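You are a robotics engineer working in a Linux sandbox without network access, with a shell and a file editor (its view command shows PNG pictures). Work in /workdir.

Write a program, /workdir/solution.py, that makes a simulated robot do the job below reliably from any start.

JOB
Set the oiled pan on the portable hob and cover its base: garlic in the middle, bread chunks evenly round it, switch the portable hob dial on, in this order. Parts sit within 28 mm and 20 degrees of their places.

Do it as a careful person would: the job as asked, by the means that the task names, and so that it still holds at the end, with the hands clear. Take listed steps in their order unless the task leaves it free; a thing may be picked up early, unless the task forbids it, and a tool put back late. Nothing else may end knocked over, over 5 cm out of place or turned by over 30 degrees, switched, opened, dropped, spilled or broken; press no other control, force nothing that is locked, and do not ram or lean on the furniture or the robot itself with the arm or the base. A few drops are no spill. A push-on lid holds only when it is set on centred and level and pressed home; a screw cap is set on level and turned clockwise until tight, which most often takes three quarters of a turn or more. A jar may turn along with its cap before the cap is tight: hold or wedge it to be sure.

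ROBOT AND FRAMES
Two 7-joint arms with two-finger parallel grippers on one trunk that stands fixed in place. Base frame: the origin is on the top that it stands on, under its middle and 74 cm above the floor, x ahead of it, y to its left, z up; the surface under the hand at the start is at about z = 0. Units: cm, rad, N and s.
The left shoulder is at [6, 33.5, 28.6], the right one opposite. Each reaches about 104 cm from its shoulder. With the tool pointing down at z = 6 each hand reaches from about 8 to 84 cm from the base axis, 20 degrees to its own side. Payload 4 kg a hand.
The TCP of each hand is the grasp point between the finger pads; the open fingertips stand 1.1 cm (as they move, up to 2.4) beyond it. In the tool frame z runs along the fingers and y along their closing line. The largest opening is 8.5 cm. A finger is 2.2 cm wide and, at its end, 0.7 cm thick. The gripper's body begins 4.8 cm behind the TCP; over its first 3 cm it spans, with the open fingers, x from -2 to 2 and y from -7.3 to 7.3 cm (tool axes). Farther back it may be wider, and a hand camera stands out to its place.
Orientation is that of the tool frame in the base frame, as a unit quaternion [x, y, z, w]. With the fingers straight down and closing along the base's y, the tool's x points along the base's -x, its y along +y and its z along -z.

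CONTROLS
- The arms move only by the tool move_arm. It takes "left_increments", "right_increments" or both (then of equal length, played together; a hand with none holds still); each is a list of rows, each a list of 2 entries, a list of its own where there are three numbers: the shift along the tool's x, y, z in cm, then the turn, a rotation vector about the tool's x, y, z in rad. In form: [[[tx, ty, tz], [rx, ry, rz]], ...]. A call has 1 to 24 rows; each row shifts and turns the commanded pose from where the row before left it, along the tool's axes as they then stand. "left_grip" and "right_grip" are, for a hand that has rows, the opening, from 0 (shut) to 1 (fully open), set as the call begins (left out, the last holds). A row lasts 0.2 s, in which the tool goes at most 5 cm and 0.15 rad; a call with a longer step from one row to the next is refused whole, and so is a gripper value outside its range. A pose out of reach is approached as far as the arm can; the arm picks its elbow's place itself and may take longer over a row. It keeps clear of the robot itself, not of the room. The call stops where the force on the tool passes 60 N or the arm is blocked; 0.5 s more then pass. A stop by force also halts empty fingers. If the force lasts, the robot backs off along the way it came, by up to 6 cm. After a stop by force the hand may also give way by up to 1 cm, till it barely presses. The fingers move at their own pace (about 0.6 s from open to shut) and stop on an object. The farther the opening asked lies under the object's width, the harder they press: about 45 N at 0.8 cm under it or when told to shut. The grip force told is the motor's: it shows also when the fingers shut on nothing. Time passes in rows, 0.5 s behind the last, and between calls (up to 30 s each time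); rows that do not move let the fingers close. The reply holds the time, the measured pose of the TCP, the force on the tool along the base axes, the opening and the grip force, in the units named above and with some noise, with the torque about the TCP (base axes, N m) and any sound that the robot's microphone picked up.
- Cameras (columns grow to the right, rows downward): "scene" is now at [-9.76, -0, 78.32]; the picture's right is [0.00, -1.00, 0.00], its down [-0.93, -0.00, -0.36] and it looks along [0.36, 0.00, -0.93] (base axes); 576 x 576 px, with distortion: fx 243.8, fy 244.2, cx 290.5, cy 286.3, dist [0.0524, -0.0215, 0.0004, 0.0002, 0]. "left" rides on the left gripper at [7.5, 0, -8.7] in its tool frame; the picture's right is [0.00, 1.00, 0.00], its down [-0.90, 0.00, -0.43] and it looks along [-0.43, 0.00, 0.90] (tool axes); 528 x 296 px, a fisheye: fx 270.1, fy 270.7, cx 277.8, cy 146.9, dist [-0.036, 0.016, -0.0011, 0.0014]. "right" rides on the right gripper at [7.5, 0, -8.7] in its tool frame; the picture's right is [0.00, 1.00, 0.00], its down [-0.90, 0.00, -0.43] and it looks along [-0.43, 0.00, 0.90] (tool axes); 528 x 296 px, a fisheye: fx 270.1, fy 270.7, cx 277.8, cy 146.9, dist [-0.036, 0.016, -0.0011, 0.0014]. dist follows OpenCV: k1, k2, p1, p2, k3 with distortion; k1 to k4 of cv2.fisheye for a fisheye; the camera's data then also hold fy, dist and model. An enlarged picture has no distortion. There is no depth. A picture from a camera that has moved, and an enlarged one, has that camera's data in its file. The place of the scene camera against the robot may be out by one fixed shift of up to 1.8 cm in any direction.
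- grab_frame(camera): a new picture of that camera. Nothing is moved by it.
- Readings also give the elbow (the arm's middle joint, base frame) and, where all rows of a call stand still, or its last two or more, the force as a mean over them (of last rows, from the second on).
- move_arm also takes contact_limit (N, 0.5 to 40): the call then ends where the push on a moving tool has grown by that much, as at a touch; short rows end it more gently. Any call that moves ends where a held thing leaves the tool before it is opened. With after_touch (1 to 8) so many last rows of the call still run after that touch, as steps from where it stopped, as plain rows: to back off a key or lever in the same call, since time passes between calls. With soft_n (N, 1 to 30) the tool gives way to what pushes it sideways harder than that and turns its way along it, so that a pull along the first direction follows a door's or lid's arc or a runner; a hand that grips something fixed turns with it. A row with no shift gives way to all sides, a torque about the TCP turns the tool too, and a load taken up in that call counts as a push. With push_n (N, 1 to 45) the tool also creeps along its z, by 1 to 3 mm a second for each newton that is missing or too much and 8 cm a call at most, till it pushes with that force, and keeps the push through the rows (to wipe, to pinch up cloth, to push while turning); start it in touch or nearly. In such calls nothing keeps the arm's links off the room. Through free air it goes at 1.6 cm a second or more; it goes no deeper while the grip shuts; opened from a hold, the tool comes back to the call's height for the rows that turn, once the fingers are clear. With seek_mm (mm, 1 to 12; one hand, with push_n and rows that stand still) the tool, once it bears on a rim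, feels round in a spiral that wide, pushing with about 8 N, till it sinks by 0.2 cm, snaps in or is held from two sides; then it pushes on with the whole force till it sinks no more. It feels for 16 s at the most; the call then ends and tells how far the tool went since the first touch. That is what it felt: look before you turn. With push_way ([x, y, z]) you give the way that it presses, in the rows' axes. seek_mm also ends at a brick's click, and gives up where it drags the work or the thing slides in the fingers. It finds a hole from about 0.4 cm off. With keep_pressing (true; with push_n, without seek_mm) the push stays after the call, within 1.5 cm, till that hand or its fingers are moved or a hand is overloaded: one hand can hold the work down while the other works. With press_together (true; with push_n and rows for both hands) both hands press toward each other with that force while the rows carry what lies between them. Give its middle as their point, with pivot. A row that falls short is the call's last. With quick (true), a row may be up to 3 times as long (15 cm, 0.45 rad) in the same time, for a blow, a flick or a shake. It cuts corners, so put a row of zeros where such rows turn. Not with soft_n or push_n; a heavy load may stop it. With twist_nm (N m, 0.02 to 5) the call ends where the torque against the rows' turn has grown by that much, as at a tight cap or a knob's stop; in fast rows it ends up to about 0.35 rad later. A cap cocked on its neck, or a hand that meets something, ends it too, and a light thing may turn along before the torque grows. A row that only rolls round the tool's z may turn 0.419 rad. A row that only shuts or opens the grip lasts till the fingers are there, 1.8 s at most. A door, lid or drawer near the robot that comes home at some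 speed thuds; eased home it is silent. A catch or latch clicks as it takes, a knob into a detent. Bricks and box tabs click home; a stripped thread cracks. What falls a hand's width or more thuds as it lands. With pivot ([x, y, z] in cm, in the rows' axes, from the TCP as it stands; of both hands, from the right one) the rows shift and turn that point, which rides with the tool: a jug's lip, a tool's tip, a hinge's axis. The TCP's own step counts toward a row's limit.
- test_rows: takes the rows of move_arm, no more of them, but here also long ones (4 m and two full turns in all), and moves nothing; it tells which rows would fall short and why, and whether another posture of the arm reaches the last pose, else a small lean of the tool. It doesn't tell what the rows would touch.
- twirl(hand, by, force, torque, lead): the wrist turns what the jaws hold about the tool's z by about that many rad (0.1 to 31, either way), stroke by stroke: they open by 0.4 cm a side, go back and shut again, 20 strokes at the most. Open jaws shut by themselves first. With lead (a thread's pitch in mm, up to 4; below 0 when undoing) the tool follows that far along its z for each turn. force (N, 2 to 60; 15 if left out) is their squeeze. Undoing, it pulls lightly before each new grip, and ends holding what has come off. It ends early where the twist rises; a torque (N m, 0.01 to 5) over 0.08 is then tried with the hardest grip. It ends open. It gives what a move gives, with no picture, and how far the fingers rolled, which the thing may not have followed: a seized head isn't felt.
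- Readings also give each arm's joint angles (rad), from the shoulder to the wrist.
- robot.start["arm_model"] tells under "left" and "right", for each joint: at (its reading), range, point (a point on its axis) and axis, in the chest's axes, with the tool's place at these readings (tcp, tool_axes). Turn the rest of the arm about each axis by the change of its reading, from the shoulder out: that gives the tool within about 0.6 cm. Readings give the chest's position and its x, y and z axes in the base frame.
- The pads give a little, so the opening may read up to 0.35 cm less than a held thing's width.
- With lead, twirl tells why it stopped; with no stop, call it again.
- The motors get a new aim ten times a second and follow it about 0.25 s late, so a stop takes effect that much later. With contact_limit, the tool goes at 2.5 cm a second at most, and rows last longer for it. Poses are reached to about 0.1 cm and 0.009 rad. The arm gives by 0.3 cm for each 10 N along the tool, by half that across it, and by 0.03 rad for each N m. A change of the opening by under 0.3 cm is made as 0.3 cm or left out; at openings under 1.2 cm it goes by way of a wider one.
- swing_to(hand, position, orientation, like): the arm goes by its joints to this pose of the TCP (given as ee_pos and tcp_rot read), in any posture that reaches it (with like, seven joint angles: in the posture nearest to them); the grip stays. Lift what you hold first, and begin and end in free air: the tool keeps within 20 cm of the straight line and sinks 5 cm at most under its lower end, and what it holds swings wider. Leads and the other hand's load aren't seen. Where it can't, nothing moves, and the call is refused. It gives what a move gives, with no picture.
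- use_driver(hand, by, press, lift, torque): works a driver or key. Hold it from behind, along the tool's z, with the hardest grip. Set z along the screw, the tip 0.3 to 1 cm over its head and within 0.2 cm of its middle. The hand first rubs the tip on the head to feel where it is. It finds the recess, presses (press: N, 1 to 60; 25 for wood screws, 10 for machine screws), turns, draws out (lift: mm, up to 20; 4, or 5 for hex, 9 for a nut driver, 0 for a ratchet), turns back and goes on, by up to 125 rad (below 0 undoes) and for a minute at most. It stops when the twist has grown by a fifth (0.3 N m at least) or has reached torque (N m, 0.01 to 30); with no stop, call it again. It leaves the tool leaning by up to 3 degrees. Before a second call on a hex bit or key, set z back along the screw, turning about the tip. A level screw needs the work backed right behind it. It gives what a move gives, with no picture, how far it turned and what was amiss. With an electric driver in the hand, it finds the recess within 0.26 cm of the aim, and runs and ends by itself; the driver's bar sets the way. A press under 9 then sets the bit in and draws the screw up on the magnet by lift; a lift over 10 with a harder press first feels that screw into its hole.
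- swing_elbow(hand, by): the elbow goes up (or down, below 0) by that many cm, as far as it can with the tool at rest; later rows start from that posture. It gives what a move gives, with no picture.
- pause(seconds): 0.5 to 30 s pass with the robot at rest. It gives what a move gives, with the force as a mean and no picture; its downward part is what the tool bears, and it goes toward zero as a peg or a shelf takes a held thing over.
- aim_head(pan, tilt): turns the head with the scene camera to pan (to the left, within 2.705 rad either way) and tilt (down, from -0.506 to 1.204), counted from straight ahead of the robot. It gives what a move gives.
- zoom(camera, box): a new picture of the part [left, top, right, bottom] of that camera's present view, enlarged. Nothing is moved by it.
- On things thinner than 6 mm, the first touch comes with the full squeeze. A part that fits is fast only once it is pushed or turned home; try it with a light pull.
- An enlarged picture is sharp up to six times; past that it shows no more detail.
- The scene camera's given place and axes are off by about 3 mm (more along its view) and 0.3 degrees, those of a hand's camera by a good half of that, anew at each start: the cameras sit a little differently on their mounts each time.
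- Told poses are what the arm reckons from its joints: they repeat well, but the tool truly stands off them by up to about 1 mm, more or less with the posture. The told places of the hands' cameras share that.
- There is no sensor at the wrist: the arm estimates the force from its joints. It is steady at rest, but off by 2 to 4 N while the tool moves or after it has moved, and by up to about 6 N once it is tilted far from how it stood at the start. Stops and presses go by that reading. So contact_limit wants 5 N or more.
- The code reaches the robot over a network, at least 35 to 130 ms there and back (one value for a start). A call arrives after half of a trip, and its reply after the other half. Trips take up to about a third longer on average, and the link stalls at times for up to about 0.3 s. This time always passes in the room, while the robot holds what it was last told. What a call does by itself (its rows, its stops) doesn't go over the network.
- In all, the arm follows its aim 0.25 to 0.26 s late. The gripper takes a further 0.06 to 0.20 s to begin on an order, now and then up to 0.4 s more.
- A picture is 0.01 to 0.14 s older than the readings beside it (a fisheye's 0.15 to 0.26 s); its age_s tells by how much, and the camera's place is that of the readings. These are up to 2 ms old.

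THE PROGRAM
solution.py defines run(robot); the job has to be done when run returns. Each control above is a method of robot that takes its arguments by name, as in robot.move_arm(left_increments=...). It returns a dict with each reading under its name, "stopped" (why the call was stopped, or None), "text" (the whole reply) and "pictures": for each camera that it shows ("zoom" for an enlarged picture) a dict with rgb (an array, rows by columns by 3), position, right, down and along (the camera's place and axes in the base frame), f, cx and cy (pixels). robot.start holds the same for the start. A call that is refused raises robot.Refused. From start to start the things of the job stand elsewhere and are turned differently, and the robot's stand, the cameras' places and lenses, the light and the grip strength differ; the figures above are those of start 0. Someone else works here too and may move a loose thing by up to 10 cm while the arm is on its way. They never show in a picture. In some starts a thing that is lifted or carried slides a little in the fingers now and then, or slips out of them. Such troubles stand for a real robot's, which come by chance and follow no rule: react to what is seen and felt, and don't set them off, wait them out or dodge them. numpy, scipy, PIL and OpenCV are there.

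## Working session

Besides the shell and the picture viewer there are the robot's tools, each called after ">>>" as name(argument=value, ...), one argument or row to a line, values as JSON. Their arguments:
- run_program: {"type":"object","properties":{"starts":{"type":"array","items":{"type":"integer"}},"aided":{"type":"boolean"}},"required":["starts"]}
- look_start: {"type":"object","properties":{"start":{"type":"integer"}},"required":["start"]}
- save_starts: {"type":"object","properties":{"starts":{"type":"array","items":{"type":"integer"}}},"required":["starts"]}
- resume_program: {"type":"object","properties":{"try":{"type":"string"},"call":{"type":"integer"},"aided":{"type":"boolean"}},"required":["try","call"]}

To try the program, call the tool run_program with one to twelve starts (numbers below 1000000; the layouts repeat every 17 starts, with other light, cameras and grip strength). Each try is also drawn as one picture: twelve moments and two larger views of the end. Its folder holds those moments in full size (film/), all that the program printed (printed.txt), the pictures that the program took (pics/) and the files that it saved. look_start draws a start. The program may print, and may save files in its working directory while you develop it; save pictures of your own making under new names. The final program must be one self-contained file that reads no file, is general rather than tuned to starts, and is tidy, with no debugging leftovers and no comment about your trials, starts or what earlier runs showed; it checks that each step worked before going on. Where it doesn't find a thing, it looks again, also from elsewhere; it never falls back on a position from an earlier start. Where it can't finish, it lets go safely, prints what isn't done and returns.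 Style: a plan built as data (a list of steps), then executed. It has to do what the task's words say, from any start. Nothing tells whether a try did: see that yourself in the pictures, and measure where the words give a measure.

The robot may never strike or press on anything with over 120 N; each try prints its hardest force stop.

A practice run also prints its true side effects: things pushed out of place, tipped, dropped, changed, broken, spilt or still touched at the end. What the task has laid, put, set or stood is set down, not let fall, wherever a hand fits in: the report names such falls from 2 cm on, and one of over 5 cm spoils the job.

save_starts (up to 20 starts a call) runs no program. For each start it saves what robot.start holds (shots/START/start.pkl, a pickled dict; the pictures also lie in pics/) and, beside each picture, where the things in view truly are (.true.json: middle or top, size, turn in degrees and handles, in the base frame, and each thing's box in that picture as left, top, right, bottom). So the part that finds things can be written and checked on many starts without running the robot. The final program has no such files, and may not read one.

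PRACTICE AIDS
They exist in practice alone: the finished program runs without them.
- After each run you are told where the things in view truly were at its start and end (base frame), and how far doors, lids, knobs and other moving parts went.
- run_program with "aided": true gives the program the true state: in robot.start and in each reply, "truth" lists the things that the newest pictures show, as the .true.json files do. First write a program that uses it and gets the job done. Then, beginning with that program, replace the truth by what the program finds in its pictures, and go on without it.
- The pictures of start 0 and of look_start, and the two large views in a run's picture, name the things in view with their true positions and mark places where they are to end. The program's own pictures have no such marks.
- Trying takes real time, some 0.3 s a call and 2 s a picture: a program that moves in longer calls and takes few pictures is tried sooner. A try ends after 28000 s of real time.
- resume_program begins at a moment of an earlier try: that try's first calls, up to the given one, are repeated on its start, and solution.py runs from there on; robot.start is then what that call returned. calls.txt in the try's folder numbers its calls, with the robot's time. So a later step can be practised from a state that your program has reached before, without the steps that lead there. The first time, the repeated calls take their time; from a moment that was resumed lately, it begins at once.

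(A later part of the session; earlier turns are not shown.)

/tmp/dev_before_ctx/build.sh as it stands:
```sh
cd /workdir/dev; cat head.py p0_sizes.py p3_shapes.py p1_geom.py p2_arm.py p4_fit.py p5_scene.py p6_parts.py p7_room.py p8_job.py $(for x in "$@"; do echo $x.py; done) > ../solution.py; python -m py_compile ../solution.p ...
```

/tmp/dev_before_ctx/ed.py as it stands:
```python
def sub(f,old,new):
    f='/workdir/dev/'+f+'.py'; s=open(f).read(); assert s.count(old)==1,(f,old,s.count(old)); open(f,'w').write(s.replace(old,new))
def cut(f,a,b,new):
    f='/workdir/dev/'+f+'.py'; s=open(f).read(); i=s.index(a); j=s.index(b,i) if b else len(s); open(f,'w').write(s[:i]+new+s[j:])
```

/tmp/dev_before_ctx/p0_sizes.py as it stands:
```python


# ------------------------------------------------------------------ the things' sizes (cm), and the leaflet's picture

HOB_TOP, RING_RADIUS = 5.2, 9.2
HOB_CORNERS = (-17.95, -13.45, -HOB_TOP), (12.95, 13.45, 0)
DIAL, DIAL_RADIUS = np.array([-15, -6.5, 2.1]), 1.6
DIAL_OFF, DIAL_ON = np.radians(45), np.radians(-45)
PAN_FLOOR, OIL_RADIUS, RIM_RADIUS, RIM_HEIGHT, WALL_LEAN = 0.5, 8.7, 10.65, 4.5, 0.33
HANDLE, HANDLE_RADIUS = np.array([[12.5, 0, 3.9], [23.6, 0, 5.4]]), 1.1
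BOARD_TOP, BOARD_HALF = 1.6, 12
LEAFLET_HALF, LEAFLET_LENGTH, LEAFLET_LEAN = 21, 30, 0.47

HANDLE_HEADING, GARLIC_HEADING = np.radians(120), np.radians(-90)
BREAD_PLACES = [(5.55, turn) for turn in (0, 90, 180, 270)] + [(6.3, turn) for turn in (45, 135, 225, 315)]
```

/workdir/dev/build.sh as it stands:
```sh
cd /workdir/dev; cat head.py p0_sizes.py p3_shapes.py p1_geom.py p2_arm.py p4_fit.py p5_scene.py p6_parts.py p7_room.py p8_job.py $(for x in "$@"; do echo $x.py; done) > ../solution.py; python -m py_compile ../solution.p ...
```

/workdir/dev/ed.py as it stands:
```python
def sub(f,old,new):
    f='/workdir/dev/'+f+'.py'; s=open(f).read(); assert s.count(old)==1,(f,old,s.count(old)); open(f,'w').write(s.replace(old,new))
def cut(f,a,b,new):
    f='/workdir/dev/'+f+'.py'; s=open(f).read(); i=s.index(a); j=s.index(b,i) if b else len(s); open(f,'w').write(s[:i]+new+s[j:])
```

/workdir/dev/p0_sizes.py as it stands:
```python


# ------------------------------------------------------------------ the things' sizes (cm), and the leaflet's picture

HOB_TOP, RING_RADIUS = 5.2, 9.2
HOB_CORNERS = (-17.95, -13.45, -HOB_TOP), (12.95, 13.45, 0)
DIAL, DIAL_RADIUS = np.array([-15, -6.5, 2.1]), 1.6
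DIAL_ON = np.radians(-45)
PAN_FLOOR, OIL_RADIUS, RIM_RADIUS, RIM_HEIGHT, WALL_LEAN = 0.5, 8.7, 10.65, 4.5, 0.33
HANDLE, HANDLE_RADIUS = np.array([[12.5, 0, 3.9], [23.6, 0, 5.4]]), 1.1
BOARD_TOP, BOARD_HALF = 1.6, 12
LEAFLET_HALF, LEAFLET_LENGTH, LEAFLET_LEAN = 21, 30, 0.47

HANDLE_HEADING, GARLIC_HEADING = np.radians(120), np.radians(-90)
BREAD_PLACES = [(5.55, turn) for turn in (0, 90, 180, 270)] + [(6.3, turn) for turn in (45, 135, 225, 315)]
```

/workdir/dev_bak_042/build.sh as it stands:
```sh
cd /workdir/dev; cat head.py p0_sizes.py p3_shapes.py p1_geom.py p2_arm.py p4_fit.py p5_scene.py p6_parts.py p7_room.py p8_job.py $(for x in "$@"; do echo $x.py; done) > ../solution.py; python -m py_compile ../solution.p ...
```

```bash
cd /workdir; diff <(cat dev_bak_045/{head,p2_arm,p6_parts,p8_job}.py) <(cat dev/{head,p2_arm,p6_parts,p8_job}.py) | head -130; (timeout 560 python dev/carry.py 4 5 6 7 8 > /tmp/c1.txt 2>&1 & timeout 560 python dev/carry.py 11 13 14 16 > /tmp/c2.txt 2>&1; wait); cat /tmp/c1.txt /tmp/c2.txt
```

```text
9c9,10
< from itertools import product
---
> from functools import partial
> from itertools import chain, product
23c24
< OPEN_SPACE = np.array([48, 0, 0])
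---
> OPEN_SPACE, BULGES, CLIMB = np.array([48, 0, 0]), (0, 4, 9, 15), 1.5
61a63,67
> def straight(start, goal):
>     """A line between two poses, or no rows at all if they are as good as the same."""
>     return line(start, goal) if apart(start, goal)[0] > 0.05 else []
> 
> 
140,144c146,157
<     def route(self, goal, solids, balls):
<         """A path to a pose that strays no more than it must to keep the balls clear; only near its ends may it be tight."""
<         start = self.pose
<         ends = np.array([start, goal])
<         gaps = clearance(solids, ends, balls)
---
>     def low_ways(self, start, goal, free):
>         """Paths that keep to the height of their lower end, and climb only where the poses there are not free."""
>         levels = min(start[2, 3], goal[2, 3]) + np.arange(0, 16, 0.5)
>         for bulge in BULGES:
>             path = np.array([start, *self.arc(start, goal, bulge)])
>             heights = levels[free(raised(path[:, None], levels - path[:, 2, 3:])).argmax(1)]
>             heights[[0, -1]], rows = (start[2, 3], goal[2, 3]), np.arange(len(path))
>             path = raised(path, (heights - CLIMB * abs(rows[:, None] - rows)).max(1) - path[:, 2, 3])
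>             yield straight(start, path[0]) + list(path[1:]) + straight(path[-1], goal)
> 
>     def high_ways(self, start, goal):
>         """Paths that rise at their start and come down on their goal, those that stray least first."""
146c159
<         for margin, (up, down, bulge) in product((2.5, 1.2), sorted(product(heights, heights, (0, 4, 9, 15)), key=sum)):
---
>         for up, down, bulge in sorted(product(heights, heights, BULGES), key=sum):
148,152c161,175
<             rise, descent = line(start, first) if up else [], line(last, goal) if down else []
<             path = np.array(rise + self.arc(first, last, bulge) + descent)
<             needs = np.minimum(margin, (gaps - 0.3 + 0.2 * length(path[:, None, :3, 3] - ends[:, :3, 3])).min(1))
<             if self.reaches(path, 0.4) and (clearance(solids, path, balls) >= needs).all():
<                 return list(path)
---
>             yield straight(start, first) + self.arc(first, last, bulge) + straight(last, goal)
> 
>     def route(self, goal, solids, balls, low):
>         """A path to a pose, a low one if so asked and possible, that keeps the balls clear; near its ends it may be tight."""
>         ends = np.array([self.pose, goal])
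>         gaps = clearance(solids, ends, balls)
> 
>         def free(margin, tools):
>             eased_off = gaps - 0.3 + 0.2 * length(tools[..., None, :3, 3] - ends[:, :3, 3])
>             return clearance(solids, tools, balls) >= np.minimum(margin, eased_off.min(-1))
> 
>         for margin in (2.5, 1.2):
>             for path in chain(self.low_ways(*ends, partial(free, margin)) if low else (), self.high_ways(*ends)):
>                 if self.reaches(path, 0.4) and free(margin, np.array(path)).all():
>                     return path
210,211c233,235
<         The fingers make no short moves, so each short step begins by opening them."""
<         opening = width - 0.15
---
>         The fingers make no short moves, so each short step begins by opening them. Asked for much more than first touch,
>         they overshoot and leave a dent."""
>         opening = width + 0.05
219c243
<             opening -= 0.08 if felt > FAINT_SQUEEZE else 0.15
---
>             opening -= 0.05 if felt > FAINT_SQUEEZE else 0.08
370c394
<     most_skew, widest, squeeze = 0.42, 4.3, 0.7
---
>     most_skew, widest, squeeze = 0.42, 4.3, 0.8
522c546
<             arm.follow(arm.route(goal, solids, balls))
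---
>             arm.follow(arm.route(goal, solids, balls, low=bool(self.load)))
4: rows 509 out of pan 306 h pct [ 3.   5.   5.5  8.9 13.1] in pan [2.6 8.4] edge min 15 risk 0.40 t 570 []
5: rows 500 out of pan 286 h pct [ 3.4  5.   7.1 10.6 12.4] in pan [2.6 8.4] edge min 15 risk 0.56 t 505 []
6: rows 439 out of pan 233 h pct [ 3.9  5.   6.9  9.9 13.1] in pan [2.6 8.4] edge min 15 risk 0.40 t 472 []
7: rows 474 out of pan 273 h pct [ 3.   5.   6.6  9.2 12.5] in pan [2.6 8.4] edge min 14 risk 0.56 t 528 []
8: rows 539 out of pan 332 h pct [ 2.9  4.6  5.5  8.6 13.1] in pan [2.6 8.4] edge min 15 risk 0.38 t 607 []
11: rows 396 out of pan 192 h pct [ 3.9  5.   7.5 11.2 13.1] in pan [2.6 8.4] edge min 14 risk 0.38 t 436 []
13: rows 468 out of pan 260 h pct [ 3.   5.   5.5  9.4 13. ] in pan [2.6 8.5] edge min 14 risk 0.42 t 533 []
14: rows 493 out of pan 276 h pct [ 3.5  5.   6.   9.2 13.1] in pan [2.9 8.6] edge min 15 risk 0.29 t 495 []
16: rows 443 out of pan 224 h pct [ 3.9  5.   7.9  9.5 13.1] in pan [2.9 8.4] edge min 15 risk 0.52 t 487 []
```

```bash
cd /workdir && sh dev/build.sh log
```

```text
1877 ../solution.py
```

>>> run_program(
  starts=[1013,15,1003,1018],
  aided=true,
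)

```text
start 1013: the program ran to its end; ended at 921 s after 509 calls; force stops 0; side effects: none; picture: runs/054_start1013/film.png
truly, at the start (base frame, cm): oiled pan middle [45.1, 36.1, 3.3], turned 161.0 degrees; garlic clove middle [28.1, -39.7, 2.5], turned -85.0 degrees; bread chunk middle [21.4, -42.8, 1.5], turned 12.0 degrees; bread chunk middle [32.4, -47.7, 1.5], turned -125.0 degrees; bread chunk middle [36.8, -23.0, 3.1], turned -7.0 degrees; bread chunk middle [33.7, -31.3, 3.1], turned 127.0 degrees; bread chunk middle [36.1, -38.3, 3.1], turned -5.0 degrees; bread chunk middle [46.6, -16.6, 1.5], turned 166.0 degrees; bread chunk middle [44.1, -30.6, 3.1], turned 89.0 degrees; bread chunk middle [28.6, -18.9, 3.1], turned -148.0 degrees; portable hob dial middle [23.8, -8.1, 6.3], turned to 0.0 degrees (shut 0.0, open 90.0); leaflet middle [62.4, -32.4, 13.3], turned -90.0 degrees; bread board middle [36.3, -30.6, 0.8], turned -91.0 degrees
truly, at the end (base frame, cm): oiled pan middle [36.0, 3.8, 8.5], turned -150.0 degrees; garlic clove middle [39.4, -1.7, 6.6], turned -85.0 degrees; bread chunk middle [39.3, -6.6, 7.2], turned -87.0 degrees; bread chunk middle [34.5, -6.0, 7.2], turned -131.0 degrees; bread chunk middle [39.5, 4.0, 7.2], turned 93.0 degrees; bread chunk middle [44.9, -1.8, 7.2], turned 1.0 degrees; bread chunk middle [33.8, -1.5, 7.2], turned 179.0 degrees; bread chunk middle [43.7, -6.1, 7.2], turned -47.0 degrees; bread chunk middle [43.8, 2.6, 7.2], turned 47.0 degrees; bread chunk middle [35.2, 3.2, 7.2], turned 136.0 degrees; portable hob dial middle [23.8, -8.1, 6.3], turned to 90.0 degrees (shut 0.0, open 90.0); bread board middle [36.3, -30.6, 0.8], turned -91.0 degrees
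truly, parts that move: portable hob dial turns from 0 (shut) to 90 (open) degrees: 0 at the start, 0 to 90 on the way, 90 at the end
Done: the pan is on the hob with its base covered, and the hob is on.

start 15: the program ran to its end; ended at 1218 s after 699 calls; force stops 0; side effects: none; picture: runs/054_start15/film.png
truly, at the start (base frame, cm): oiled pan middle [34.5, 37.1, 3.3], turned 63.0 degrees; garlic clove middle [28.8, -36.9, 0.9], turned -81.0 degrees; bread chunk middle [18.5, -17.8, 1.5], turned 72.0 degrees; bread chunk middle [18.2, -26.0, 1.5], turned 141.0 degrees; bread chunk middle [35.3, -12.5, 3.1], turned -6.0 degrees; bread chunk middle [25.8, -27.2, 3.1], turned -63.0 degrees; bread chunk middle [34.9, -27.7, 3.1], turned -4.0 degrees; bread chunk middle [47.4, -6.3, 2.0], turned 29.0 degrees; bread chunk middle [42.8, -19.9, 3.1], turned 91.0 degrees; bread chunk middle [42.5, -31.5, 3.1], turned -178.0 degrees; portable hob dial middle [23.8, 1.9, 6.3], turned to 0.0 degrees (shut 0.0, open 90.0); leaflet middle [61.1, -22.7, 13.3], turned -91.0 degrees; bread board middle [35.0, -20.1, 0.8], turned -90.0 degrees
truly, at the end (base frame, cm): oiled pan middle [35.7, 13.6, 8.5], turned -150.0 degrees; garlic clove middle [39.1, 8.1, 6.6], turned -90.0 degrees; bread chunk middle [34.4, 4.0, 7.2], turned -134.0 degrees; bread chunk middle [34.7, 12.8, 7.2], turned 136.0 degrees; bread chunk middle [39.0, 2.3, 7.2], turned -95.0 degrees; bread chunk middle [44.5, 8.0, 7.2], turned -4.0 degrees; bread chunk middle [39.1, 13.5, 7.2], turned 93.0 degrees; bread chunk middle [43.5, 3.4, 7.2], turned -43.0 degrees; bread chunk middle [43.8, 12.5, 7.2], turned 45.0 degrees; bread chunk middle [33.5, 8.1, 7.2], turned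 177.0 degrees; portable hob dial middle [23.8, 1.9, 6.3], turned to 88.8 degrees (shut 0.0, open 90.0); bread board middle [35.0, -20.2, 0.8], turned -90.0 degrees
truly, parts that move: portable hob dial turns from 0 (shut) to 90 (open) degrees: 0 at the start, 0 to 88.8 on the way, 88.8 at the end
lay a bread chunk in place 8: the right arm ended 13.5 cm and 1.49 rad
Done: the pan is on the hob with its base covered, and the hob is on.

start 1003: the program ran to its end; ended at 1714 s after 1014 calls; force stops 0; side effects: none; picture: runs/054_start1003/film.png
truly, at the start (base frame, cm): oiled pan middle [47.2, 26.5, 3.3], turned 15.0 degrees; garlic clove middle [43.6, -16.4, 0.9], turned -55.0 degrees; bread chunk middle [27.3, -11.7, 2.3], turned -178.0 degrees; bread chunk middle [29.6, -38.6, 2.4], turned -73.0 degrees; bread chunk middle [13.4, -18.8, 1.5], turned -22.0 degrees; bread chunk middle [22.6, -34.9, 3.1], turned -23.0 degrees; bread chunk middle [39.9, -41.7, 1.5], turned 63.0 degrees; bread chunk middle [15.7, -27.1, 1.5], turned 80.0 degrees; bread chunk middle [37.8, -24.9, 3.1], turned 91.0 degrees; bread chunk middle [40.6, -34.9, 3.1], turned -162.0 degrees; portable hob dial middle [18.8, -3.1, 6.3], turned to 0.0 degrees (shut 0.0, open 90.0); leaflet middle [57.4, -26.6, 13.3], turned -90.0 degrees; bread board middle [30.0, -25.1, 0.8], turned -90.0 degrees
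truly, at the end (base frame, cm): oiled pan middle [30.7, 9.2, 8.5], turned -149.0 degrees; garlic clove middle [34.2, 3.7, 6.6], turned -90.0 degrees; bread chunk middle [38.3, -0.7, 7.2], turned -45.0 degrees; bread chunk middle [38.7, 8.2, 7.2], turned 44.0 degrees; bread chunk middle [30.0, 8.4, 7.2], turned 137.0 degrees; bread chunk middle [34.3, 8.6, 7.2], turned 91.0 degrees; bread chunk middle [34.0, -1.7, 7.2], turned -90.0 degrees; bread chunk middle [29.4, -0.5, 7.2], turned -134.0 degrees; bread chunk middle [39.7, 3.6, 7.2], turned 4.0 degrees; bread chunk middle [28.5, 4.0, 7.2], turned 179.0 degrees; portable hob dial middle [18.8, -3.1, 6.3], turned to 90.0 degrees (shut 0.0, open 90.0); bread board middle [30.0, -25.6, 0.8], turned -90.0 degrees
truly, parts that move: portable hob dial turns from 0 (shut) to 90 (open) degrees: 0 at the start, 0 to 90 on the way, 90 at the end
lay a garlic clove in place 0: the fingers found no bread chunk
lay a bread chunk in place 7: the bread chunk has slipped
lay a bread chunk in place 8: the bread chunk has slipped
lay a bread chunk in place 8: the right arm ended 3.4 cm and 0.00 rad 
Done: the pan is on the hob with its base covered, and the hob is on.

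start 1018: the program ran to its end; ended at 1284 s after 729 calls; force stops 0; side effects: none; picture: runs/054_start1018/film.png
truly, at the start (base frame, cm): oiled pan middle [34.5, 37.1, 3.3], turned 63.0 degrees; garlic clove middle [28.8, -36.9, 0.9], turned -81.0 degrees; bread chunk middle [18.5, -17.8, 1.5], turned 72.0 degrees; bread chunk middle [18.2, -26.0, 1.5], turned 141.0 degrees; bread chunk middle [35.3, -12.5, 3.1], turned -6.0 degrees; bread chunk middle [25.8, -27.2, 3.1], turned -63.0 degrees; bread chunk middle [34.9, -27.7, 3.1], turned -4.0 degrees; bread chunk middle [47.4, -6.3, 2.0], turned 29.0 degrees; bread chunk middle [42.8, -19.9, 3.1], turned 91.0 degrees; bread chunk middle [42.5, -31.5, 3.1], turned -178.0 degrees; portable hob dial middle [23.8, 1.9, 6.3], turned to 0.0 degrees (shut 0.0, open 90.0); leaflet middle [61.1, -22.7, 13.3], turned -91.0 degrees; bread board middle [35.0, -20.1, 0.8], turned -90.0 degrees
truly, at the end (base frame, cm): oiled pan middle [35.5, 13.7, 8.5], turned -150.0 degrees; garlic clove middle [38.9, 8.3, 6.6], turned -90.0 degrees; bread chunk middle [34.4, 12.6, 7.2], turned 139.0 degrees; bread chunk middle [34.2, 3.9, 7.2], turned -133.0 degrees; bread chunk middle [38.8, 2.7, 7.2], turned -92.0 degrees; bread chunk middle [33.2, 8.3, 7.2], turned 176.0 degrees; bread chunk middle [44.4, 8.2, 7.2], turned -4.0 degrees; bread chunk middle [42.9, 3.5, 7.2], turned -44.0 degrees; bread chunk middle [39.0, 13.8, 7.2], turned 91.0 degrees; bread chunk middle [43.3, 12.5, 7.2], turned 47.0 degrees; portable hob dial middle [23.8, 1.9, 6.3], turned to 90.0 degrees (shut 0.0, open 90.0); bread board middle [34.9, -20.6, 0.8], turned -90.0 degrees
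truly, parts that move: portable hob dial turns from 0 (shut) to 90 (open) degrees: 0 at the start, 0 to 90 on the way, 90 at the end
lay a garlic clove in place 0: the fingers found no garlic clove
lay a bread chunk in place 6: the bread chunk has slipped
Done: the pan is on the hob with its base covered, and the hob is on.
```

```bash
cd /workdir; for f in runs/054_*/log.txt; do echo "== $f"; grep -o "pick cost [0-9.]* w[0-9.]* .*/[0-9.]*" $f | sed 's/.* w\([0-9.]*\) .* \([0-9.]*\)>\([0-9.]*\)\/\([0-9.]*\)$/\1:\2:\4/' | tr '\n' ' '; echo; grep -h "STOP\|EXC\|posture\|holds False" $f | cut -c1-140; done; sh dev/build.sh && python -m pyflakes solution.py 2>&1 | head -5; awk 'length>125' solution.py | wc -l; grep -nE "open\(|pickle|truth|/workdir|TODO|debug" solution.py; cp solution.py dev/final_v2.py
```

```text
== runs/054_start1003/log.txt
2.40:1.97:2.0 2.35:2.24:1.6 3.67:3.48:1.2 3.67:3.38:1.6 3.96:3.45:1.1 3.96:3.53:1.2 3.67:3.30:2.2 3.67:3.30:2.2 3.67:3.35:1.3 4.09:3.80:0.7 4.09:3.72:0.4 3.67:3.38:1.0 4.28:3.22:0.7 3.85:3.42:1.2 4.37:3.95:1.5 3.69:3.29:1.5 3.67:3.43:1.0 
[787] STOP row 3 (right hand): the held thing left the tool
[795] STOP row 7 (right hand): the held thing left the tool
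[822] posture right move_arm [-0.26, 0.52, -1.379, 2.253, 0.396, 1.009, 2.1]
[991] holds False F0.0 [36.51, -23.96, 8.51] y143 t8 TRUE [27.3, -11.7, 2.3] y-179.0 t43 
[991] holds False F0.0 [36.51, -23.96, 8.51] y143 t8 TRUE [27.3, -11.7, 2.3] y-179.0 t43 
[1076] STOP row 3 (right hand): the held thing left the tool
[1241] STOP row 3 (right hand): the held thing left the tool
[1260] STOP row 1 (right hand): the held thing left the tool
[1272] holds False F0.1 [36.53, -23.98, 8.4] y-28 t8 TRUE [27.3, -11.4, 1.5] y163.0 t101 
[1272] holds False F0.1 [36.53, -23.98, 8.4] y-28 t8 TRUE [27.3, -11.4, 1.5] y163.0 t101 
[1369] STOP row 3 (right hand): the held thing left the tool
[1369] holds False F0.0 [27.5, -11.43, 3.3] y158 t100 TRUE [27.4, -11.4, 1.5] y158.0 t101 
[1523] STOP row 3 (right hand): the held thing left the tool
[1529] STOP row 13 (right hand): the force on the tool changed by as much as was a
[1584] STOP row 3 (right hand): the held thing left the tool
== runs/054_start1013/log.txt
2.35:2.16:1.7 3.67:3.30:2.2 3.67:3.48:0.7 3.67:3.41:1.5 3.67:3.38:1.6 3.67:3.43:1.2 3.73:3.49:0.8 3.67:3.43:1.0 3.67:3.30:0.9 3.97:3.45:1.4 3.67:3.46:1.3 
[249] STOP row 3 (right hand): the held thing left the tool
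== runs/054_start1018/log.txt
2.26:2.10:2.4 3.67:3.46:1.1 3.67:3.51:0.9 4.23:3.83:0.8 3.67:3.51:0.8 3.77:3.61:0.7 3.67:3.56:0.8 4.23:3.86:2.4 4.23:3.73:1.0 3.67:3.32:0.5 3.67:3.43:0.7 3.67:3.48:1.1 3.91:3.20:1.2 4.05:3.57:0.5 3.67:3.38:1.2 
[38] posture right move_arm [0.0, 0.784, -1.4, 1.731, 0.571, 1.243, 1.004]
[40] posture right move_arm [-0.03, 0.826, -1.447, 1.731, 0.604, 1.258, 1.143]
[715] STOP row 8 (right hand): the held thing left the tool
[718] holds False F0.0 [39.55, -19.58, 8.16] y99 t0 TRUE [47.4, -6.3, 2.0] y29.0 t78 
[718] holds False F0.0 [39.55, -19.58, 8.16] y99 t0 TRUE [47.4, -6.3, 2.0] y29.0 t78 
[806] STOP row 3 (right hand): the held thing left the tool
[810] STOP row 3 (right hand): the held thing left the tool
== runs/054_start15/log.txt
2.26:2.10:2.2 4.23:3.86:2.1 3.67:3.41:1.7 4.23:3.86:2.1 4.23:3.78:1.2 3.67:3.56:1.2 3.67:3.35:0.7 3.67:3.43:0.8 4.23:3.96:0.9 3.67:3.35:1.0 3.91:3.17:1.5 3.79:3.31:0.5 3.89:2.96:1.4 4.18:3.49:0.8 3.67:3.43:0.7 
[37] posture right move_arm [0.002, 0.787, -1.401, 1.73, 0.578, 1.248, 1.0]
[38] posture right move_arm [-0.028, 0.824, -1.449, 1.731, 0.607, 1.26, 1.134]
[425] STOP row 3 (right hand): the held thing left the tool
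[806] STOP row 4 (right hand): the force on the tool changed by as much as was as
[891] STOP row 19 (right hand): the force on the tool changed by as much as was a
[974] STOP row 4 (right hand): the held thing left the tool
[1068] STOP row 9 (right hand): the held thing left the tool
[1068] holds False F0.1 [29.52, -10.68, 8.66] y-17 t63 TRUE [23.4, -11.6, 3.1] y27.0 t0 
[1208] STOP row 7 (right hand): the torque grew by the amount asked
1794 ../solution.py
python3.13: No module named pyflakes
1
```

```bash
cd /workdir && awk 'length>125 {print FILENAME": "FNR": "length}' solution.py; awk 'length>125' solution.py | cut -c1-200; grep -h -A2 "^\[249\] STOP" runs/054_start1013/log.txt | cut -c1-170; grep -h -A2 "^\[425\] STOP" runs/054_start15/log.txt | cut -c1-170; sed -n '/^\[70[0-9]\]/,/^\[83[0-9]\]/p' runs/054_start1018/log.txt | cut -c1-170 | head -24; for f in runs/04[236]_*/log.txt; do echo -n "$(grep -c 'STOP row 3 .*held' $f)/$(grep -c ' pick ' $f) "; done
```

```text
solution.py: 397: 126
        """A path to a pose, a low one if so asked and possible, that keeps the balls clear; near its ends it may be tight."""
[249] STOP row 3 (right hand): the held thing left the tool
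[253] pick cost 2.1 w3.67 gap 0.7 slant 15 3.85>3.83/0.1 3.30>3.39/2.2 goal [44.9, -1.65, 7.2] y-0 t0 call 119 
[260] holds True F1.2 [44.87, -1.67, 12.32] y-0 t0 TRUE [44.9, -1.8, 12.2] y1.0 t1 
[425] STOP row 3 (right hand): the held thing left the tool
[432] pick cost 1.7 w4.23 gap 0.7 slant 15 4.33>4.37/0.0 3.78>3.78/1.2 goal [38.97, 2.45, 7.2] y-90 t0 call 238 
[437] holds True F1.5 [39.02, 2.4, 12.31] y-90 t0 TRUE [39.0, 2.4, 12.1] y-95.0 t1 
0/1 1/16 2/10 1/12 1/12 1/16 1/20 1/16 1/16 2/20 0/13 3/17 1/29 2/12 
```

```bash
cd /workdir && python - <<'E'
exec(open('dev/ed.py').read())
sub('p2_arm','"""A path to a pose, a low one if so asked and possible, that keeps the balls clear; near its ends it may be tight."""','"""A path to a pose that keeps the balls clear, a low one where so asked; only near its ends may it be tight."""')
E
sh dev/build.sh && cp solution.py dev/final_v2.py && tail -5 solution.py
```

```text
1794 ../solution.py
            if succeeds(*LET_GO):
                succeeds(*PLAN[-1])
            print("Not done:", "; ".join(title for title, *_ in PLAN[number:]))
            return
    print("Done: the pan is on the hob with its base covered, and the hob is on.")
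```

>>> run_program(
  starts=[1020,1021,1022,1023,1024,1025,1026,1027,1028],
  aided=false,
)

```text
start 1020: the program ran to its end; ended at 2718 s after 1578 calls; force stops 0; side effects: none; picture: runs/055_start1020/film.png
truly, at the start (base frame, cm): oiled pan middle [47.2, 26.5, 3.3], turned 15.0 degrees; garlic clove middle [43.6, -16.4, 0.9], turned -55.0 degrees; bread chunk middle [27.3, -11.7, 2.3], turned -178.0 degrees; bread chunk middle [29.6, -38.6, 2.4], turned -73.0 degrees; bread chunk middle [13.4, -18.8, 1.5], turned -22.0 degrees; bread chunk middle [22.6, -34.9, 3.1], turned -23.0 degrees; bread chunk middle [39.9, -41.7, 1.5], turned 63.0 degrees; bread chunk middle [15.7, -27.1, 1.5], turned 80.0 degrees; bread chunk middle [37.8, -24.9, 3.1], turned 91.0 degrees; bread chunk middle [40.6, -34.9, 3.1], turned -162.0 degrees; portable hob dial middle [18.8, -3.1, 6.3], turned to 0.0 degrees (shut 0.0, open 90.0); leaflet middle [57.4, -26.6, 13.3], turned -90.0 degrees; bread board middle [30.0, -25.1, 0.8], turned -90.0 degrees
truly, at the end (base frame, cm): oiled pan middle [30.7, 9.0, 8.5], turned -148.0 degrees; garlic clove middle [34.1, 3.5, 6.6], turned -88.0 degrees; bread chunk middle [38.6, -0.9, 7.2], turned -40.0 degrees; bread chunk middle [38.5, 7.8, 7.2], turned 49.0 degrees; bread chunk middle [29.5, 8.0, 7.2], turned 141.0 degrees; bread chunk middle [28.6, 3.4, 7.2], turned 180.0 degrees; bread chunk middle [34.6, -2.3, 7.2], turned -90.0 degrees; bread chunk middle [29.7, -1.0, 7.2], turned -130.0 degrees; bread chunk middle [34.0, 8.9, 7.2], turned 96.0 degrees; bread chunk middle [39.6, 3.5, 7.2], turned 2.0 degrees; portable hob dial middle [18.8, -3.1, 6.3], turned to 90.0 degrees (shut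 0.0, open 90.0); bread board middle [30.1, -25.3, 0.8], turned -89.0 degrees
truly, parts that move: portable hob dial turns from 0 (shut) to 90 (open) degrees: 0 at the start, 0 to 90 on the way, 90 at the end
lay a garlic clove in place 0: the fingers cannot get at a garlic clove
lay a garlic clove in place 0: the garlic clove has slipped
lay a garlic clove in place 0: the fingers found no garlic clove
lay a garlic clove in place 0: the fingers cannot get at a garlic clove
lay a garlic clove in place 0: the garlic clove has slipped
lay a bread chunk in place 6: the bread chunk has slipped
lay a bread chunk in place 6: the right arm ended 8.9 cm and 0.70 rad short (stopped in row 16 (right hand): the held thing left the tool; the commanded pose is now the measured one)
lay a bread chunk in place 6: the bread chunk has slipped
lay a bread chunk in place 8: the right arm ended 3.6 cm and 0.00 rad short (stopped in row 3 (right hand): the held thing left the tool; the commanded pose is now the measured one)
lay a bread chunk in place 8: the bread chunk has slipped
lay a bread chunk in place 8: the right arm ended 3.6 cm and 0.00 rad short (stopped in row 3 (right hand): the held thing left the tool; the commanded pose is now the measured one)
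lay a bread chunk in place 8: the fingers cannot get at a bread chunk
lay a bread chunk in place 8: the right arm ended 2.9 cm and 0.00 rad short (stopped in row 4 (right hand): the held thing left the tool; the commanded pose is now the measured one)
Done: the pan is on the hob with its base covered, and the hob is on.

start 1021: the program ran to its end; ended at 914 s after 512 calls; force stops 0; side effects: none; picture: runs/055_start1021/film.png
truly, at the start (base frame, cm): oiled pan middle [34.7, 34.1, 3.3], turned -70.0 degrees; garlic clove middle [44.0, -13.5, 2.5], turned -6.0 degrees; bread chunk middle [33.0, -20.5, 3.1], turned -23.0 degrees; bread chunk middle [19.0, -12.6, 1.5], turned 0.0 degrees; bread chunk middle [35.6, -12.4, 3.1], turned -6.0 degrees; bread chunk middle [21.5, -34.0, 1.5], turned -66.0 degrees; bread chunk middle [32.2, -36.7, 1.5], turned 136.0 degrees; bread chunk middle [21.0, -19.4, 1.5], turned -107.0 degrees; bread chunk middle [43.1, -19.8, 3.1], turned 91.0 degrees; bread chunk middle [40.5, -34.7, 1.5], turned -66.0 degrees; portable hob dial middle [23.8, 1.9, 6.3], turned to 0.0 degrees (shut 0.0, open 90.0); leaflet middle [59.6, -26.4, 13.3], turned -88.0 degrees; bread board middle [35.3, -20.0, 0.8], turned -90.0 degrees
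truly, at the end (base frame, cm): oiled pan middle [35.5, 14.1, 8.5], turned -149.0 degrees; garlic clove middle [38.8, 8.7, 6.6], turned -91.0 degrees; bread chunk middle [33.1, 8.7, 7.2], turned 176.0 degrees; bread chunk middle [38.7, 3.0, 7.2], turned -88.0 degrees; bread chunk middle [34.3, 13.3, 7.2], turned 137.0 degrees; bread chunk middle [43.0, 3.9, 7.2], turned -46.0 degrees; bread chunk middle [44.3, 8.4, 7.2], turned 2.0 degrees; bread chunk middle [34.1, 4.6, 7.2], turned -134.0 degrees; bread chunk middle [43.4, 13.0, 7.2], turned 47.0 degrees; bread chunk middle [38.9, 13.8, 7.2], turned 85.0 degrees; portable hob dial middle [23.8, 1.9, 6.3], turned to 90.0 degrees (shut 0.0, open 90.0); bread board middle [35.3, -20.0, 0.8], turned -90.0 degrees
truly, parts that move: portable hob dial turns from 0 (shut) to 90 (open) degrees: 0 at the start, 0 to 90 on the way, 90 at the end
Done: the pan is on the hob with its base covered, and the hob is on.

start 1022: the program ran to its end; ended at 1039 s after 581 calls; force stops 0; side effects: none; picture: runs/055_start1022/film.png
truly, at the start (base frame, cm): oiled pan middle [32.2, 36.4, 3.3], turned -73.0 degrees; garlic clove middle [33.0, -24.1, 2.5], turned -78.0 degrees; bread chunk middle [23.8, -24.9, 3.1], turned 137.0 degrees; bread chunk middle [22.1, -32.8, 2.3], turned -168.0 degrees; bread chunk middle [35.2, -15.0, 3.1], turned -3.0 degrees; bread chunk middle [44.2, -36.6, 1.5], turned 25.0 degrees; bread chunk middle [35.6, -30.2, 3.1], turned -1.0 degrees; bread chunk middle [42.2, -7.8, 2.1], turned -45.0 degrees; bread chunk middle [18.0, -11.6, 1.5], turned 170.0 degrees; bread chunk middle [26.5, -14.7, 3.1], turned 2.0 degrees; portable hob dial middle [23.8, 1.9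, 6.3], turned to 0.0 degrees (shut 0.0, open 90.0); leaflet middle [61.9, -19.5, 13.3], turned -89.0 degrees; bread board middle [35.3, -22.6, 0.8], turned -87.0 degrees
truly, at the end (base frame, cm): oiled pan middle [36.2, 14.1, 8.5], turned -153.0 degrees; garlic clove middle [39.3, 8.4, 6.6], turned -93.0 degrees; bread chunk middle [39.7, 13.9, 7.2], turned 89.0 degrees; bread chunk middle [35.2, 13.1, 7.2], turned 133.0 degrees; bread chunk middle [33.8, 8.9, 7.2], turned 178.0 degrees; bread chunk middle [38.9, 3.0, 7.2], turned -91.0 degrees; bread chunk middle [44.1, 12.6, 7.2], turned 46.0 degrees; bread chunk middle [34.4, 4.5, 7.2], turned -137.0 degrees; bread chunk middle [43.3, 3.6, 7.2], turned -45.0 degrees; bread chunk middle [44.8, 8.2, 7.2], turned -3.0 degrees; portable hob dial middle [23.8, 1.9, 6.3], turned to 90.0 degrees (shut 0.0, open 90.0); bread board middle [35.3, -22.6, 0.8], turned -87.0 degrees
truly, parts that move: portable hob dial turns from 0 (shut) to 90 (open) degrees: 0 at the start, 0 to 90 on the way, 90 at the end
lay a bread chunk in place 3: the right arm ended 1.6 cm and 0.01 rad short (stopped in row 7 (right hand): the force on the tool changed by as much as was asked; the commanded pose now lies on the row's line, as far along as the tool got)
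Done: the pan is on the hob with its base covered, and the hob is on.

start 1023: the program ran to its end; ended at 1226 s after 664 calls; force stops 0; side effects: none; picture: runs/055_start1023/film.png
truly, at the start (base frame, cm): oiled pan middle [34.5, 46.7, 3.3], turned -133.0 degrees; garlic clove middle [23.1, -1.2, 0.8], turned 176.0 degrees; bread chunk middle [39.8, -30.7, 1.5], turned -115.0 degrees; bread chunk middle [24.1, -22.1, 3.1], turned 164.0 degrees; bread chunk middle [35.3, -7.5, 3.1], turned -6.0 degrees; bread chunk middle [49.7, -8.0, 2.0], turned 6.0 degrees; bread chunk middle [34.9, -22.7, 3.1], turned -4.0 degrees; bread chunk middle [19.1, -9.7, 1.5], turned -107.0 degrees; bread chunk middle [42.8, -14.9, 3.1], turned 91.0 degrees; bread chunk middle [32.1, -29.5, 1.5], turned -66.0 degrees; portable hob dial middle [23.8, 6.9, 6.3], turned to 0.0 degrees (shut 0.0, open 90.0); leaflet middle [62.4, -16.6, 13.3], turned -90.0 degrees; bread board middle [35.0, -15.1, 0.8], turned -90.0 degrees
truly, at the end (base frame, cm): oiled pan middle [35.6, 19.4, 8.5], turned -153.0 degrees; garlic clove middle [38.8, 13.8, 6.6], turned -94.0 degrees; bread chunk middle [33.8, 9.8, 7.2], turned -130.0 degrees; bread chunk middle [33.3, 14.3, 7.2], turned 176.0 degrees; bread chunk middle [34.5, 18.6, 7.2], turned 130.0 degrees; bread chunk middle [44.4, 13.1, 7.2], turned 3.0 degrees; bread chunk middle [42.8, 8.9, 7.2], turned -54.0 degrees; bread chunk middle [39.2, 19.2, 7.2], turned 83.0 degrees; bread chunk middle [43.7, 17.9, 7.2], turned 42.0 degrees; bread chunk middle [38.2, 8.7, 7.2], turned -97.0 degrees; portable hob dial middle [23.8, 6.9, 6.3], turned to 90.0 degrees (shut 0.0, open 90.0); bread board middle [35.0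, -15.1, 0.8], turned -90.0 degrees
truly, parts that move: portable hob dial turns from 0 (shut) to 90 (open) degrees: 0 at the start, 0 to 90 on the way, 90 at the end
lay a bread chunk in place 2: the right arm ended 15.2 cm and 1.53 rad short (stopped in row 16 (right hand): the held thing left the tool; the commanded pose is now the measured one)
Done: the pan is on the hob with its base covered, and the hob is on.

start 1024: the program ran to its end; ended at 2480 s after 1230 calls; force stops 0; side effects: none; picture: runs/055_start1024/film.png
truly, at the start (base frame, cm): oiled pan middle [38.0, 36.0, 3.3], turned 60.0 degrees; garlic clove middle [21.0, -17.0, 0.9], turned 97.0 degrees; bread chunk middle [37.9, -7.2, 3.1], turned -143.0 degrees; bread chunk middle [23.8, -36.4, 1.5], turned 83.0 degrees; bread chunk middle [33.5, -36.5, 1.5], turned -89.0 degrees; bread chunk middle [40.8, -35.8, 1.5], turned -124.0 degrees; bread chunk middle [36.5, -26.2, 3.1], turned -9.0 degrees; bread chunk middle [31.5, -18.2, 3.1], turned -38.0 degrees; bread chunk middle [44.9, -19.1, 3.1], turned 86.0 degrees; bread chunk middle [26.2, -7.2, 3.1], turned 169.0 degrees; portable hob dial middle [23.8, 1.9, 6.3], turned to 0.0 degrees (shut 0.0, open 90.0); bread board middle [37.2, -18.6, 0.8], turned -94.0 degrees; leaflet middle [62.5, -26.0, 13.3], turned -91.0 degrees
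truly, at the end (base frame, cm): oiled pan middle [35.6, 13.6, 8.5], turned -150.0 degrees; garlic clove middle [39.2, 8.5, 6.6], turned -87.0 degrees; bread chunk middle [34.5, 3.8, 7.2], turned -135.0 degrees; bread chunk middle [34.6, 12.7, 7.2], turned 137.0 degrees; bread chunk middle [44.5, 8.1, 7.2], turned -7.0 degrees; bread chunk middle [38.8, 2.7, 7.2], turned -93.0 degrees; bread chunk middle [39.2, 13.7, 7.2], turned 92.0 degrees; bread chunk middle [33.4, 8.3, 7.2], turned 179.0 degrees; bread chunk middle [51.6, -7.2, 1.8], turned 107.0 degrees; bread chunk middle [43.5, 12.4, 7.2], turned 44.0 degrees; portable hob dial middle [23.8, 1.9, 6.3], turned to 0.0 degrees (shut 0.0, open 90.0); bread board middle [37.2, -18.6, 0.8], turned -94.0 degrees
truly, parts that move: portable hob dial turns from 0 (shut) to 90 (open) degrees: 0 at the start, 0 to 0 on the way, 0 at the end
lay a bread chunk in place 3: the right arm ended 4.5 cm and 0.57 rad short (stopped in row 3 (right hand): the held thing left the tool; the commanded pose is now the measured one)
lay a bread chunk in place 5: the right arm ended 10.0 cm and 0.20 rad short (stopped in row 9 (right hand): the held thing left the tool; the commanded pose is now the measured one)
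lay a bread chunk in place 8: the fingers cannot get at a bread chunk
lay a bread chunk in place 8: the fingers cannot get at a bread chunk
lay a bread chunk in place 8: the fingers cannot get at a bread chunk
lay a bread chunk in place 8: the fingers cannot get at a bread chunk
lay a bread chunk in place 8: the fingers cannot get at a bread chunk
lay a bread chunk in place 8: the fingers cannot get at a bread chunk
lay a bread chunk in place 8: the fingers cannot get at a bread chunk
lay a bread chunk in place 8: the fingers cannot get at a bread chunk
lay a bread chunk in place 8: the fingers cannot get at a bread chunk
lay a bread chunk in place 8: the fingers cannot get at a bread chunk
lay a bread chunk in place 8: the fingers cannot get at a bread chunk
lay a bread chunk in place 8: the fingers cannot get at a bread chunk
lay a bread chunk in place 8: the fingers cannot get at a bread chunk
lay a bread chunk in place 8: the fingers cannot get at a bread chunk
lay a bread chunk in place 8: the fingers cannot get at a bread chunk
lay a bread chunk in place 8: the right arm ended 1.6 cm and 0.00 rad short (stopped in row 3 (right hand): the force on the tool changed by as much as was asked; the commanded pose now lies on the row's line, as far along as the tool got)
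lay a bread chunk in place 8: the right arm ended 1.5 cm and 0.00 rad short (stopped in row 3 (right hand): the force on the tool changed by as much as was asked; the commanded pose now lies on the row's line, as far along as the tool got)
Not done: lay a bread chunk in place 8; check the pan's base; switch the hob on; draw the hands back

start 1025: the program ran to its end; ended at 944 s after 537 calls; force stops 0; side effects: none; picture: runs/055_start1025/film.png
truly, at the start (base frame, cm): oiled pan middle [44.5, 51.3, 3.3], turned 154.0 degrees; garlic clove middle [19.2, -17.9, 0.9], turned 115.0 degrees; bread chunk middle [29.5, -21.4, 3.1], turned 65.0 degrees; bread chunk middle [35.9, -29.4, 1.5], turned -58.0 degrees; bread chunk middle [37.0, -7.3, 3.1], turned -7.0 degrees; bread chunk middle [27.7, -31.7, 1.5], turned 78.0 degrees; bread chunk middle [36.4, -22.5, 3.1], turned -6.0 degrees; bread chunk middle [44.5, -7.1, 3.1], turned -38.0 degrees; bread chunk middle [17.7, -11.9, 1.5], turned 5.0 degrees; bread chunk middle [48.3, -29.5, 1.5], turned 27.0 degrees; portable hob dial middle [23.8, 6.9, 6.3], turned to 0.0 degrees (shut 0.0, open 90.0); bread board middle [36.6, -14.9, 0.8], turned -91.0 degrees; leaflet middle [62.4, -16.6, 13.3], turned -90.0 degrees
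truly, at the end (base frame, cm): oiled pan middle [35.4, 18.8, 8.5], turned -150.0 degrees; garlic clove middle [38.6, 13.4, 6.6], turned -90.0 degrees; bread chunk middle [42.9, 8.8, 7.2], turned -47.0 degrees; bread chunk middle [33.8, 9.1, 7.2], turned -135.0 degrees; bread chunk middle [34.4, 18.1, 7.2], turned 138.0 degrees; bread chunk middle [33.1, 13.6, 7.2], turned -178.0 degrees; bread chunk middle [38.5, 7.9, 7.2], turned -90.0 degrees; bread chunk middle [43.2, 17.8, 7.2], turned 47.0 degrees; bread chunk middle [44.2, 13.3, 7.2], turned 1.0 degrees; bread chunk middle [38.7, 18.9, 7.2], turned 93.0 degrees; portable hob dial middle [23.8, 6.9, 6.3], turned to 90.0 degrees (shut 0.0, open 90.0); bread board middle [36.6, -14.9, 0.8], turned -91.0 degrees
truly, parts that move: portable hob dial turns from 0 (shut) to 90 (open) degrees: 0 at the start, 0 to 90 on the way, 90 at the end
lay a bread chunk in place 6: the bread chunk has slipped
Done: the pan is on the hob with its base covered, and the hob is on.

start 1026: the program ran to its end; ended at 1875 s after 1160 calls; force stops 0; side effects: none; picture: runs/055_start1026/film.png
truly, at the start (base frame, cm): oiled pan middle [41.7, 39.6, 3.3], turned 94.0 degrees; garlic clove middle [30.0, -24.4, 2.5], turned 152.0 degrees; bread chunk middle [47.5, -24.0, 3.1], turned -44.0 degrees; bread chunk middle [30.3, -39.9, 3.1], turned -164.0 degrees; bread chunk middle [37.1, -21.7, 3.1], turned -5.0 degrees; bread chunk middle [28.1, -31.2, 3.1], turned -69.0 degrees; bread chunk middle [28.8, -46.7, 1.5], turned 16.0 degrees; bread chunk middle [42.0, -45.5, 1.5], turned 101.0 degrees; bread chunk middle [17.8, -37.1, 1.5], turned 135.0 degrees; bread chunk middle [19.2, -28.0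, 1.5], turned -48.0 degrees; portable hob dial middle [23.8, -8.1, 6.3], turned to 0.0 degrees (shut 0.0, open 90.0); leaflet middle [62.4, -31.6, 13.3], turned -90.0 degrees; bread board middle [37.0, -29.3, 0.8], turned -89.0 degrees
truly, at the end (base frame, cm): oiled pan middle [36.0, 3.5, 8.5], turned -150.0 degrees; garlic clove middle [39.3, -1.8, 6.6], turned -90.0 degrees; bread chunk middle [43.7, 2.3, 7.2], turned 44.0 degrees; bread chunk middle [33.7, -1.8, 7.2], turned 176.0 degrees; bread chunk middle [44.9, -2.0, 7.2], turned 1.0 degrees; bread chunk middle [39.4, -7.5, 7.2], turned -93.0 degrees; bread chunk middle [43.5, -6.7, 7.2], turned -45.0 degrees; bread chunk middle [34.8, -6.0, 7.2], turned -133.0 degrees; bread chunk middle [39.5, 3.7, 7.2], turned 91.0 degrees; bread chunk middle [35.1, 2.9, 7.2], turned 134.0 degrees; portable hob dial middle [23.8, -8.1, 6.3], turned to 90.0 degrees (shut 0.0, open 90.0); bread board middle [37.0, -29.3, 0.8], turned -89.0 degrees
truly, parts that move: portable hob dial turns from 0 (shut) to 90 (open) degrees: 0 at the start, 0 to 90 on the way, 90 at the end
lay a bread chunk in place 6: the right arm ended 48.6 cm and 0.56 rad short (stopped in row 1 (right hand): the held thing left the tool; the commanded pose is now the measured one)
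lay a bread chunk in place 6: the right arm ended 21.2 cm and 0.70 rad short (stopped in row 15 (right hand): the held thing left the tool; the commanded pose is now the measured one)
lay a bread chunk in place 7: the bread chunk has slipped
lay a bread chunk in place 8: a bread chunk is not where it was seen
lay a bread chunk in place 8: the right arm ended 3.7 cm and 0.00 rad short (stopped in row 3 (right hand): the held thing left the tool; the commanded pose is now the measured one)
lay a bread chunk in place 8: the fingers found no bread chunk
Done: the pan is on the hob with its base covered, and the hob is on.

start 1027: the program ran to its end; ended at 1066 s after 601 calls; force stops 0; side effects: none; picture: runs/055_start1027/film.png
truly, at the start (base frame, cm): oiled pan middle [36.1, 42.5, 3.3], turned -120.0 degrees; garlic clove middle [46.5, -7.2, 2.5], turned 12.0 degrees; bread chunk middle [22.0, -34.4, 1.5], turned -118.0 degrees; bread chunk middle [33.6, -29.6, 3.1], turned 4.0 degrees; bread chunk middle [32.0, -37.4, 1.5], turned -154.0 degrees; bread chunk middle [19.6, -6.8, 1.5], turned -172.0 degrees; bread chunk middle [18.8, -26.3, 1.5], turned -64.0 degrees; bread chunk middle [42.6, -36.2, 1.5], turned -168.0 degrees; bread chunk middle [43.5, -18.9, 3.1], turned 94.0 degrees; bread chunk middle [47.4, -26.6, 3.1], turned 108.0 degrees; portable hob dial middle [23.8, 1.9, 6.3], turned to 0.0 degrees (shut 0.0, open 90.0); leaflet middle [62.4, -21.6, 13.3], turned -90.0 degrees; bread board middle [35.7, -19.5, 0.8], turned -87.0 degrees
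truly, at the end (base frame, cm): oiled pan middle [35.6, 14.2, 8.5], turned -149.0 degrees; garlic clove middle [39.0, 8.8, 6.6], turned -90.0 degrees; bread chunk middle [39.3, 14.5, 7.2], turned 93.0 degrees; bread chunk middle [38.8, 3.4, 7.2], turned -91.0 degrees; bread chunk middle [33.4, 8.9, 7.2], turned 179.0 degrees; bread chunk middle [43.2, 4.0, 7.2], turned -44.0 degrees; bread chunk middle [44.6, 8.7, 7.2], turned -3.0 degrees; bread chunk middle [34.2, 4.6, 7.2], turned -135.0 degrees; bread chunk middle [34.7, 13.4, 7.2], turned 138.0 degrees; bread chunk middle [43.8, 13.1, 7.2], turned 45.0 degrees; portable hob dial middle [23.8, 1.9, 6.3], turned to 90.0 degrees (shut 0.0, open 90.0); bread board middle [35.7, -19.5, 0.8], turned -87.0 degrees
truly, parts that move: portable hob dial turns from 0 (shut) to 90 (open) degrees: 0 at the start, 0 to 90 on the way, 90 at the end
lay a bread chunk in place 8: the right arm ended 2.9 cm and 0.00 rad short (stopped in row 4 (right hand): the held thing left the tool; the commanded pose is now the measured one)
lay a bread chunk in place 8: the bread chunk has slipped
Done: the pan is on the hob with its base covered, and the hob is on.

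start 1028: the program ran to its end; ended at 1551 s after 836 calls; force stops 0; side effects: none; picture: runs/055_start1028/film.png
truly, at the start (base frame, cm): oiled pan middle [39.0, 43.9, 3.3], turned 49.0 degrees; garlic clove middle [21.6, -24.3, 0.9], turned 50.0 degrees; bread chunk middle [24.1, -9.3, 3.1], turned -58.0 degrees; bread chunk middle [38.0, -29.2, 1.5], turned 22.0 degrees; bread chunk middle [35.3, -7.5, 3.1], turned -6.0 degrees; bread chunk middle [20.3, -17.0, 1.5], turned 100.0 degrees; bread chunk middle [32.3, -31.3, 1.5], turned 32.0 degrees; bread chunk middle [50.8, -8.5, 1.2], turned -167.0 degrees; bread chunk middle [42.8, -14.9, 3.1], turned 91.0 degrees; bread chunk middle [18.9, 0.7, 1.5], turned 83.0 degrees; portable hob dial middle [23.8, 6.9, 6.3], turned to 0.0 degrees (shut 0.0, open 90.0); leaflet middle [62.4, -16.6, 13.3], turned -90.0 degrees; bread board middle [35.0, -15.1, 0.8], turned -90.0 degrees
truly, at the end (base frame, cm): oiled pan middle [35.5, 18.9, 8.5], turned -153.0 degrees; garlic clove middle [38.6, 13.4, 6.6], turned -93.0 degrees; bread chunk middle [44.0, 12.9, 7.2], turned -1.0 degrees; bread chunk middle [32.9, 14.0, 7.2], turned 174.0 degrees; bread chunk middle [43.3, 17.4, 7.2], turned 41.0 degrees; bread chunk middle [33.5, 9.4, 7.2], turned -137.0 degrees; bread chunk middle [39.0, 18.4, 7.2], turned 87.0 degrees; bread chunk middle [42.4, 8.5, 7.2], turned -50.0 degrees; bread chunk middle [38.1, 8.3, 7.2], turned -97.0 degrees; bread chunk middle [34.7, 18.3, 7.2], turned 128.0 degrees; portable hob dial middle [23.8, 6.9, 6.3], turned to 90.0 degrees (shut 0.0, open 90.0); bread board middle [35.0, -15.1, 0.8], turned -90.0 degrees
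truly, parts that move: portable hob dial turns from 0 (shut) to 90 (open) degrees: 0 at the start, 0 to 90 on the way, 90 at the end
lay a garlic clove in place 0: a garlic clove is not where it was seen
lay a garlic clove in place 0: the right arm ended 1.3 cm and 0.01 rad short (stopped in row 3 (right hand): the force on the tool changed by as much as was asked; the commanded pose now lies on the row's line, as far along as the tool got)
lay a bread chunk in place 6: the bread chunk has slipped
Done: the pan is on the hob with its base covered, and the hob is on.
```

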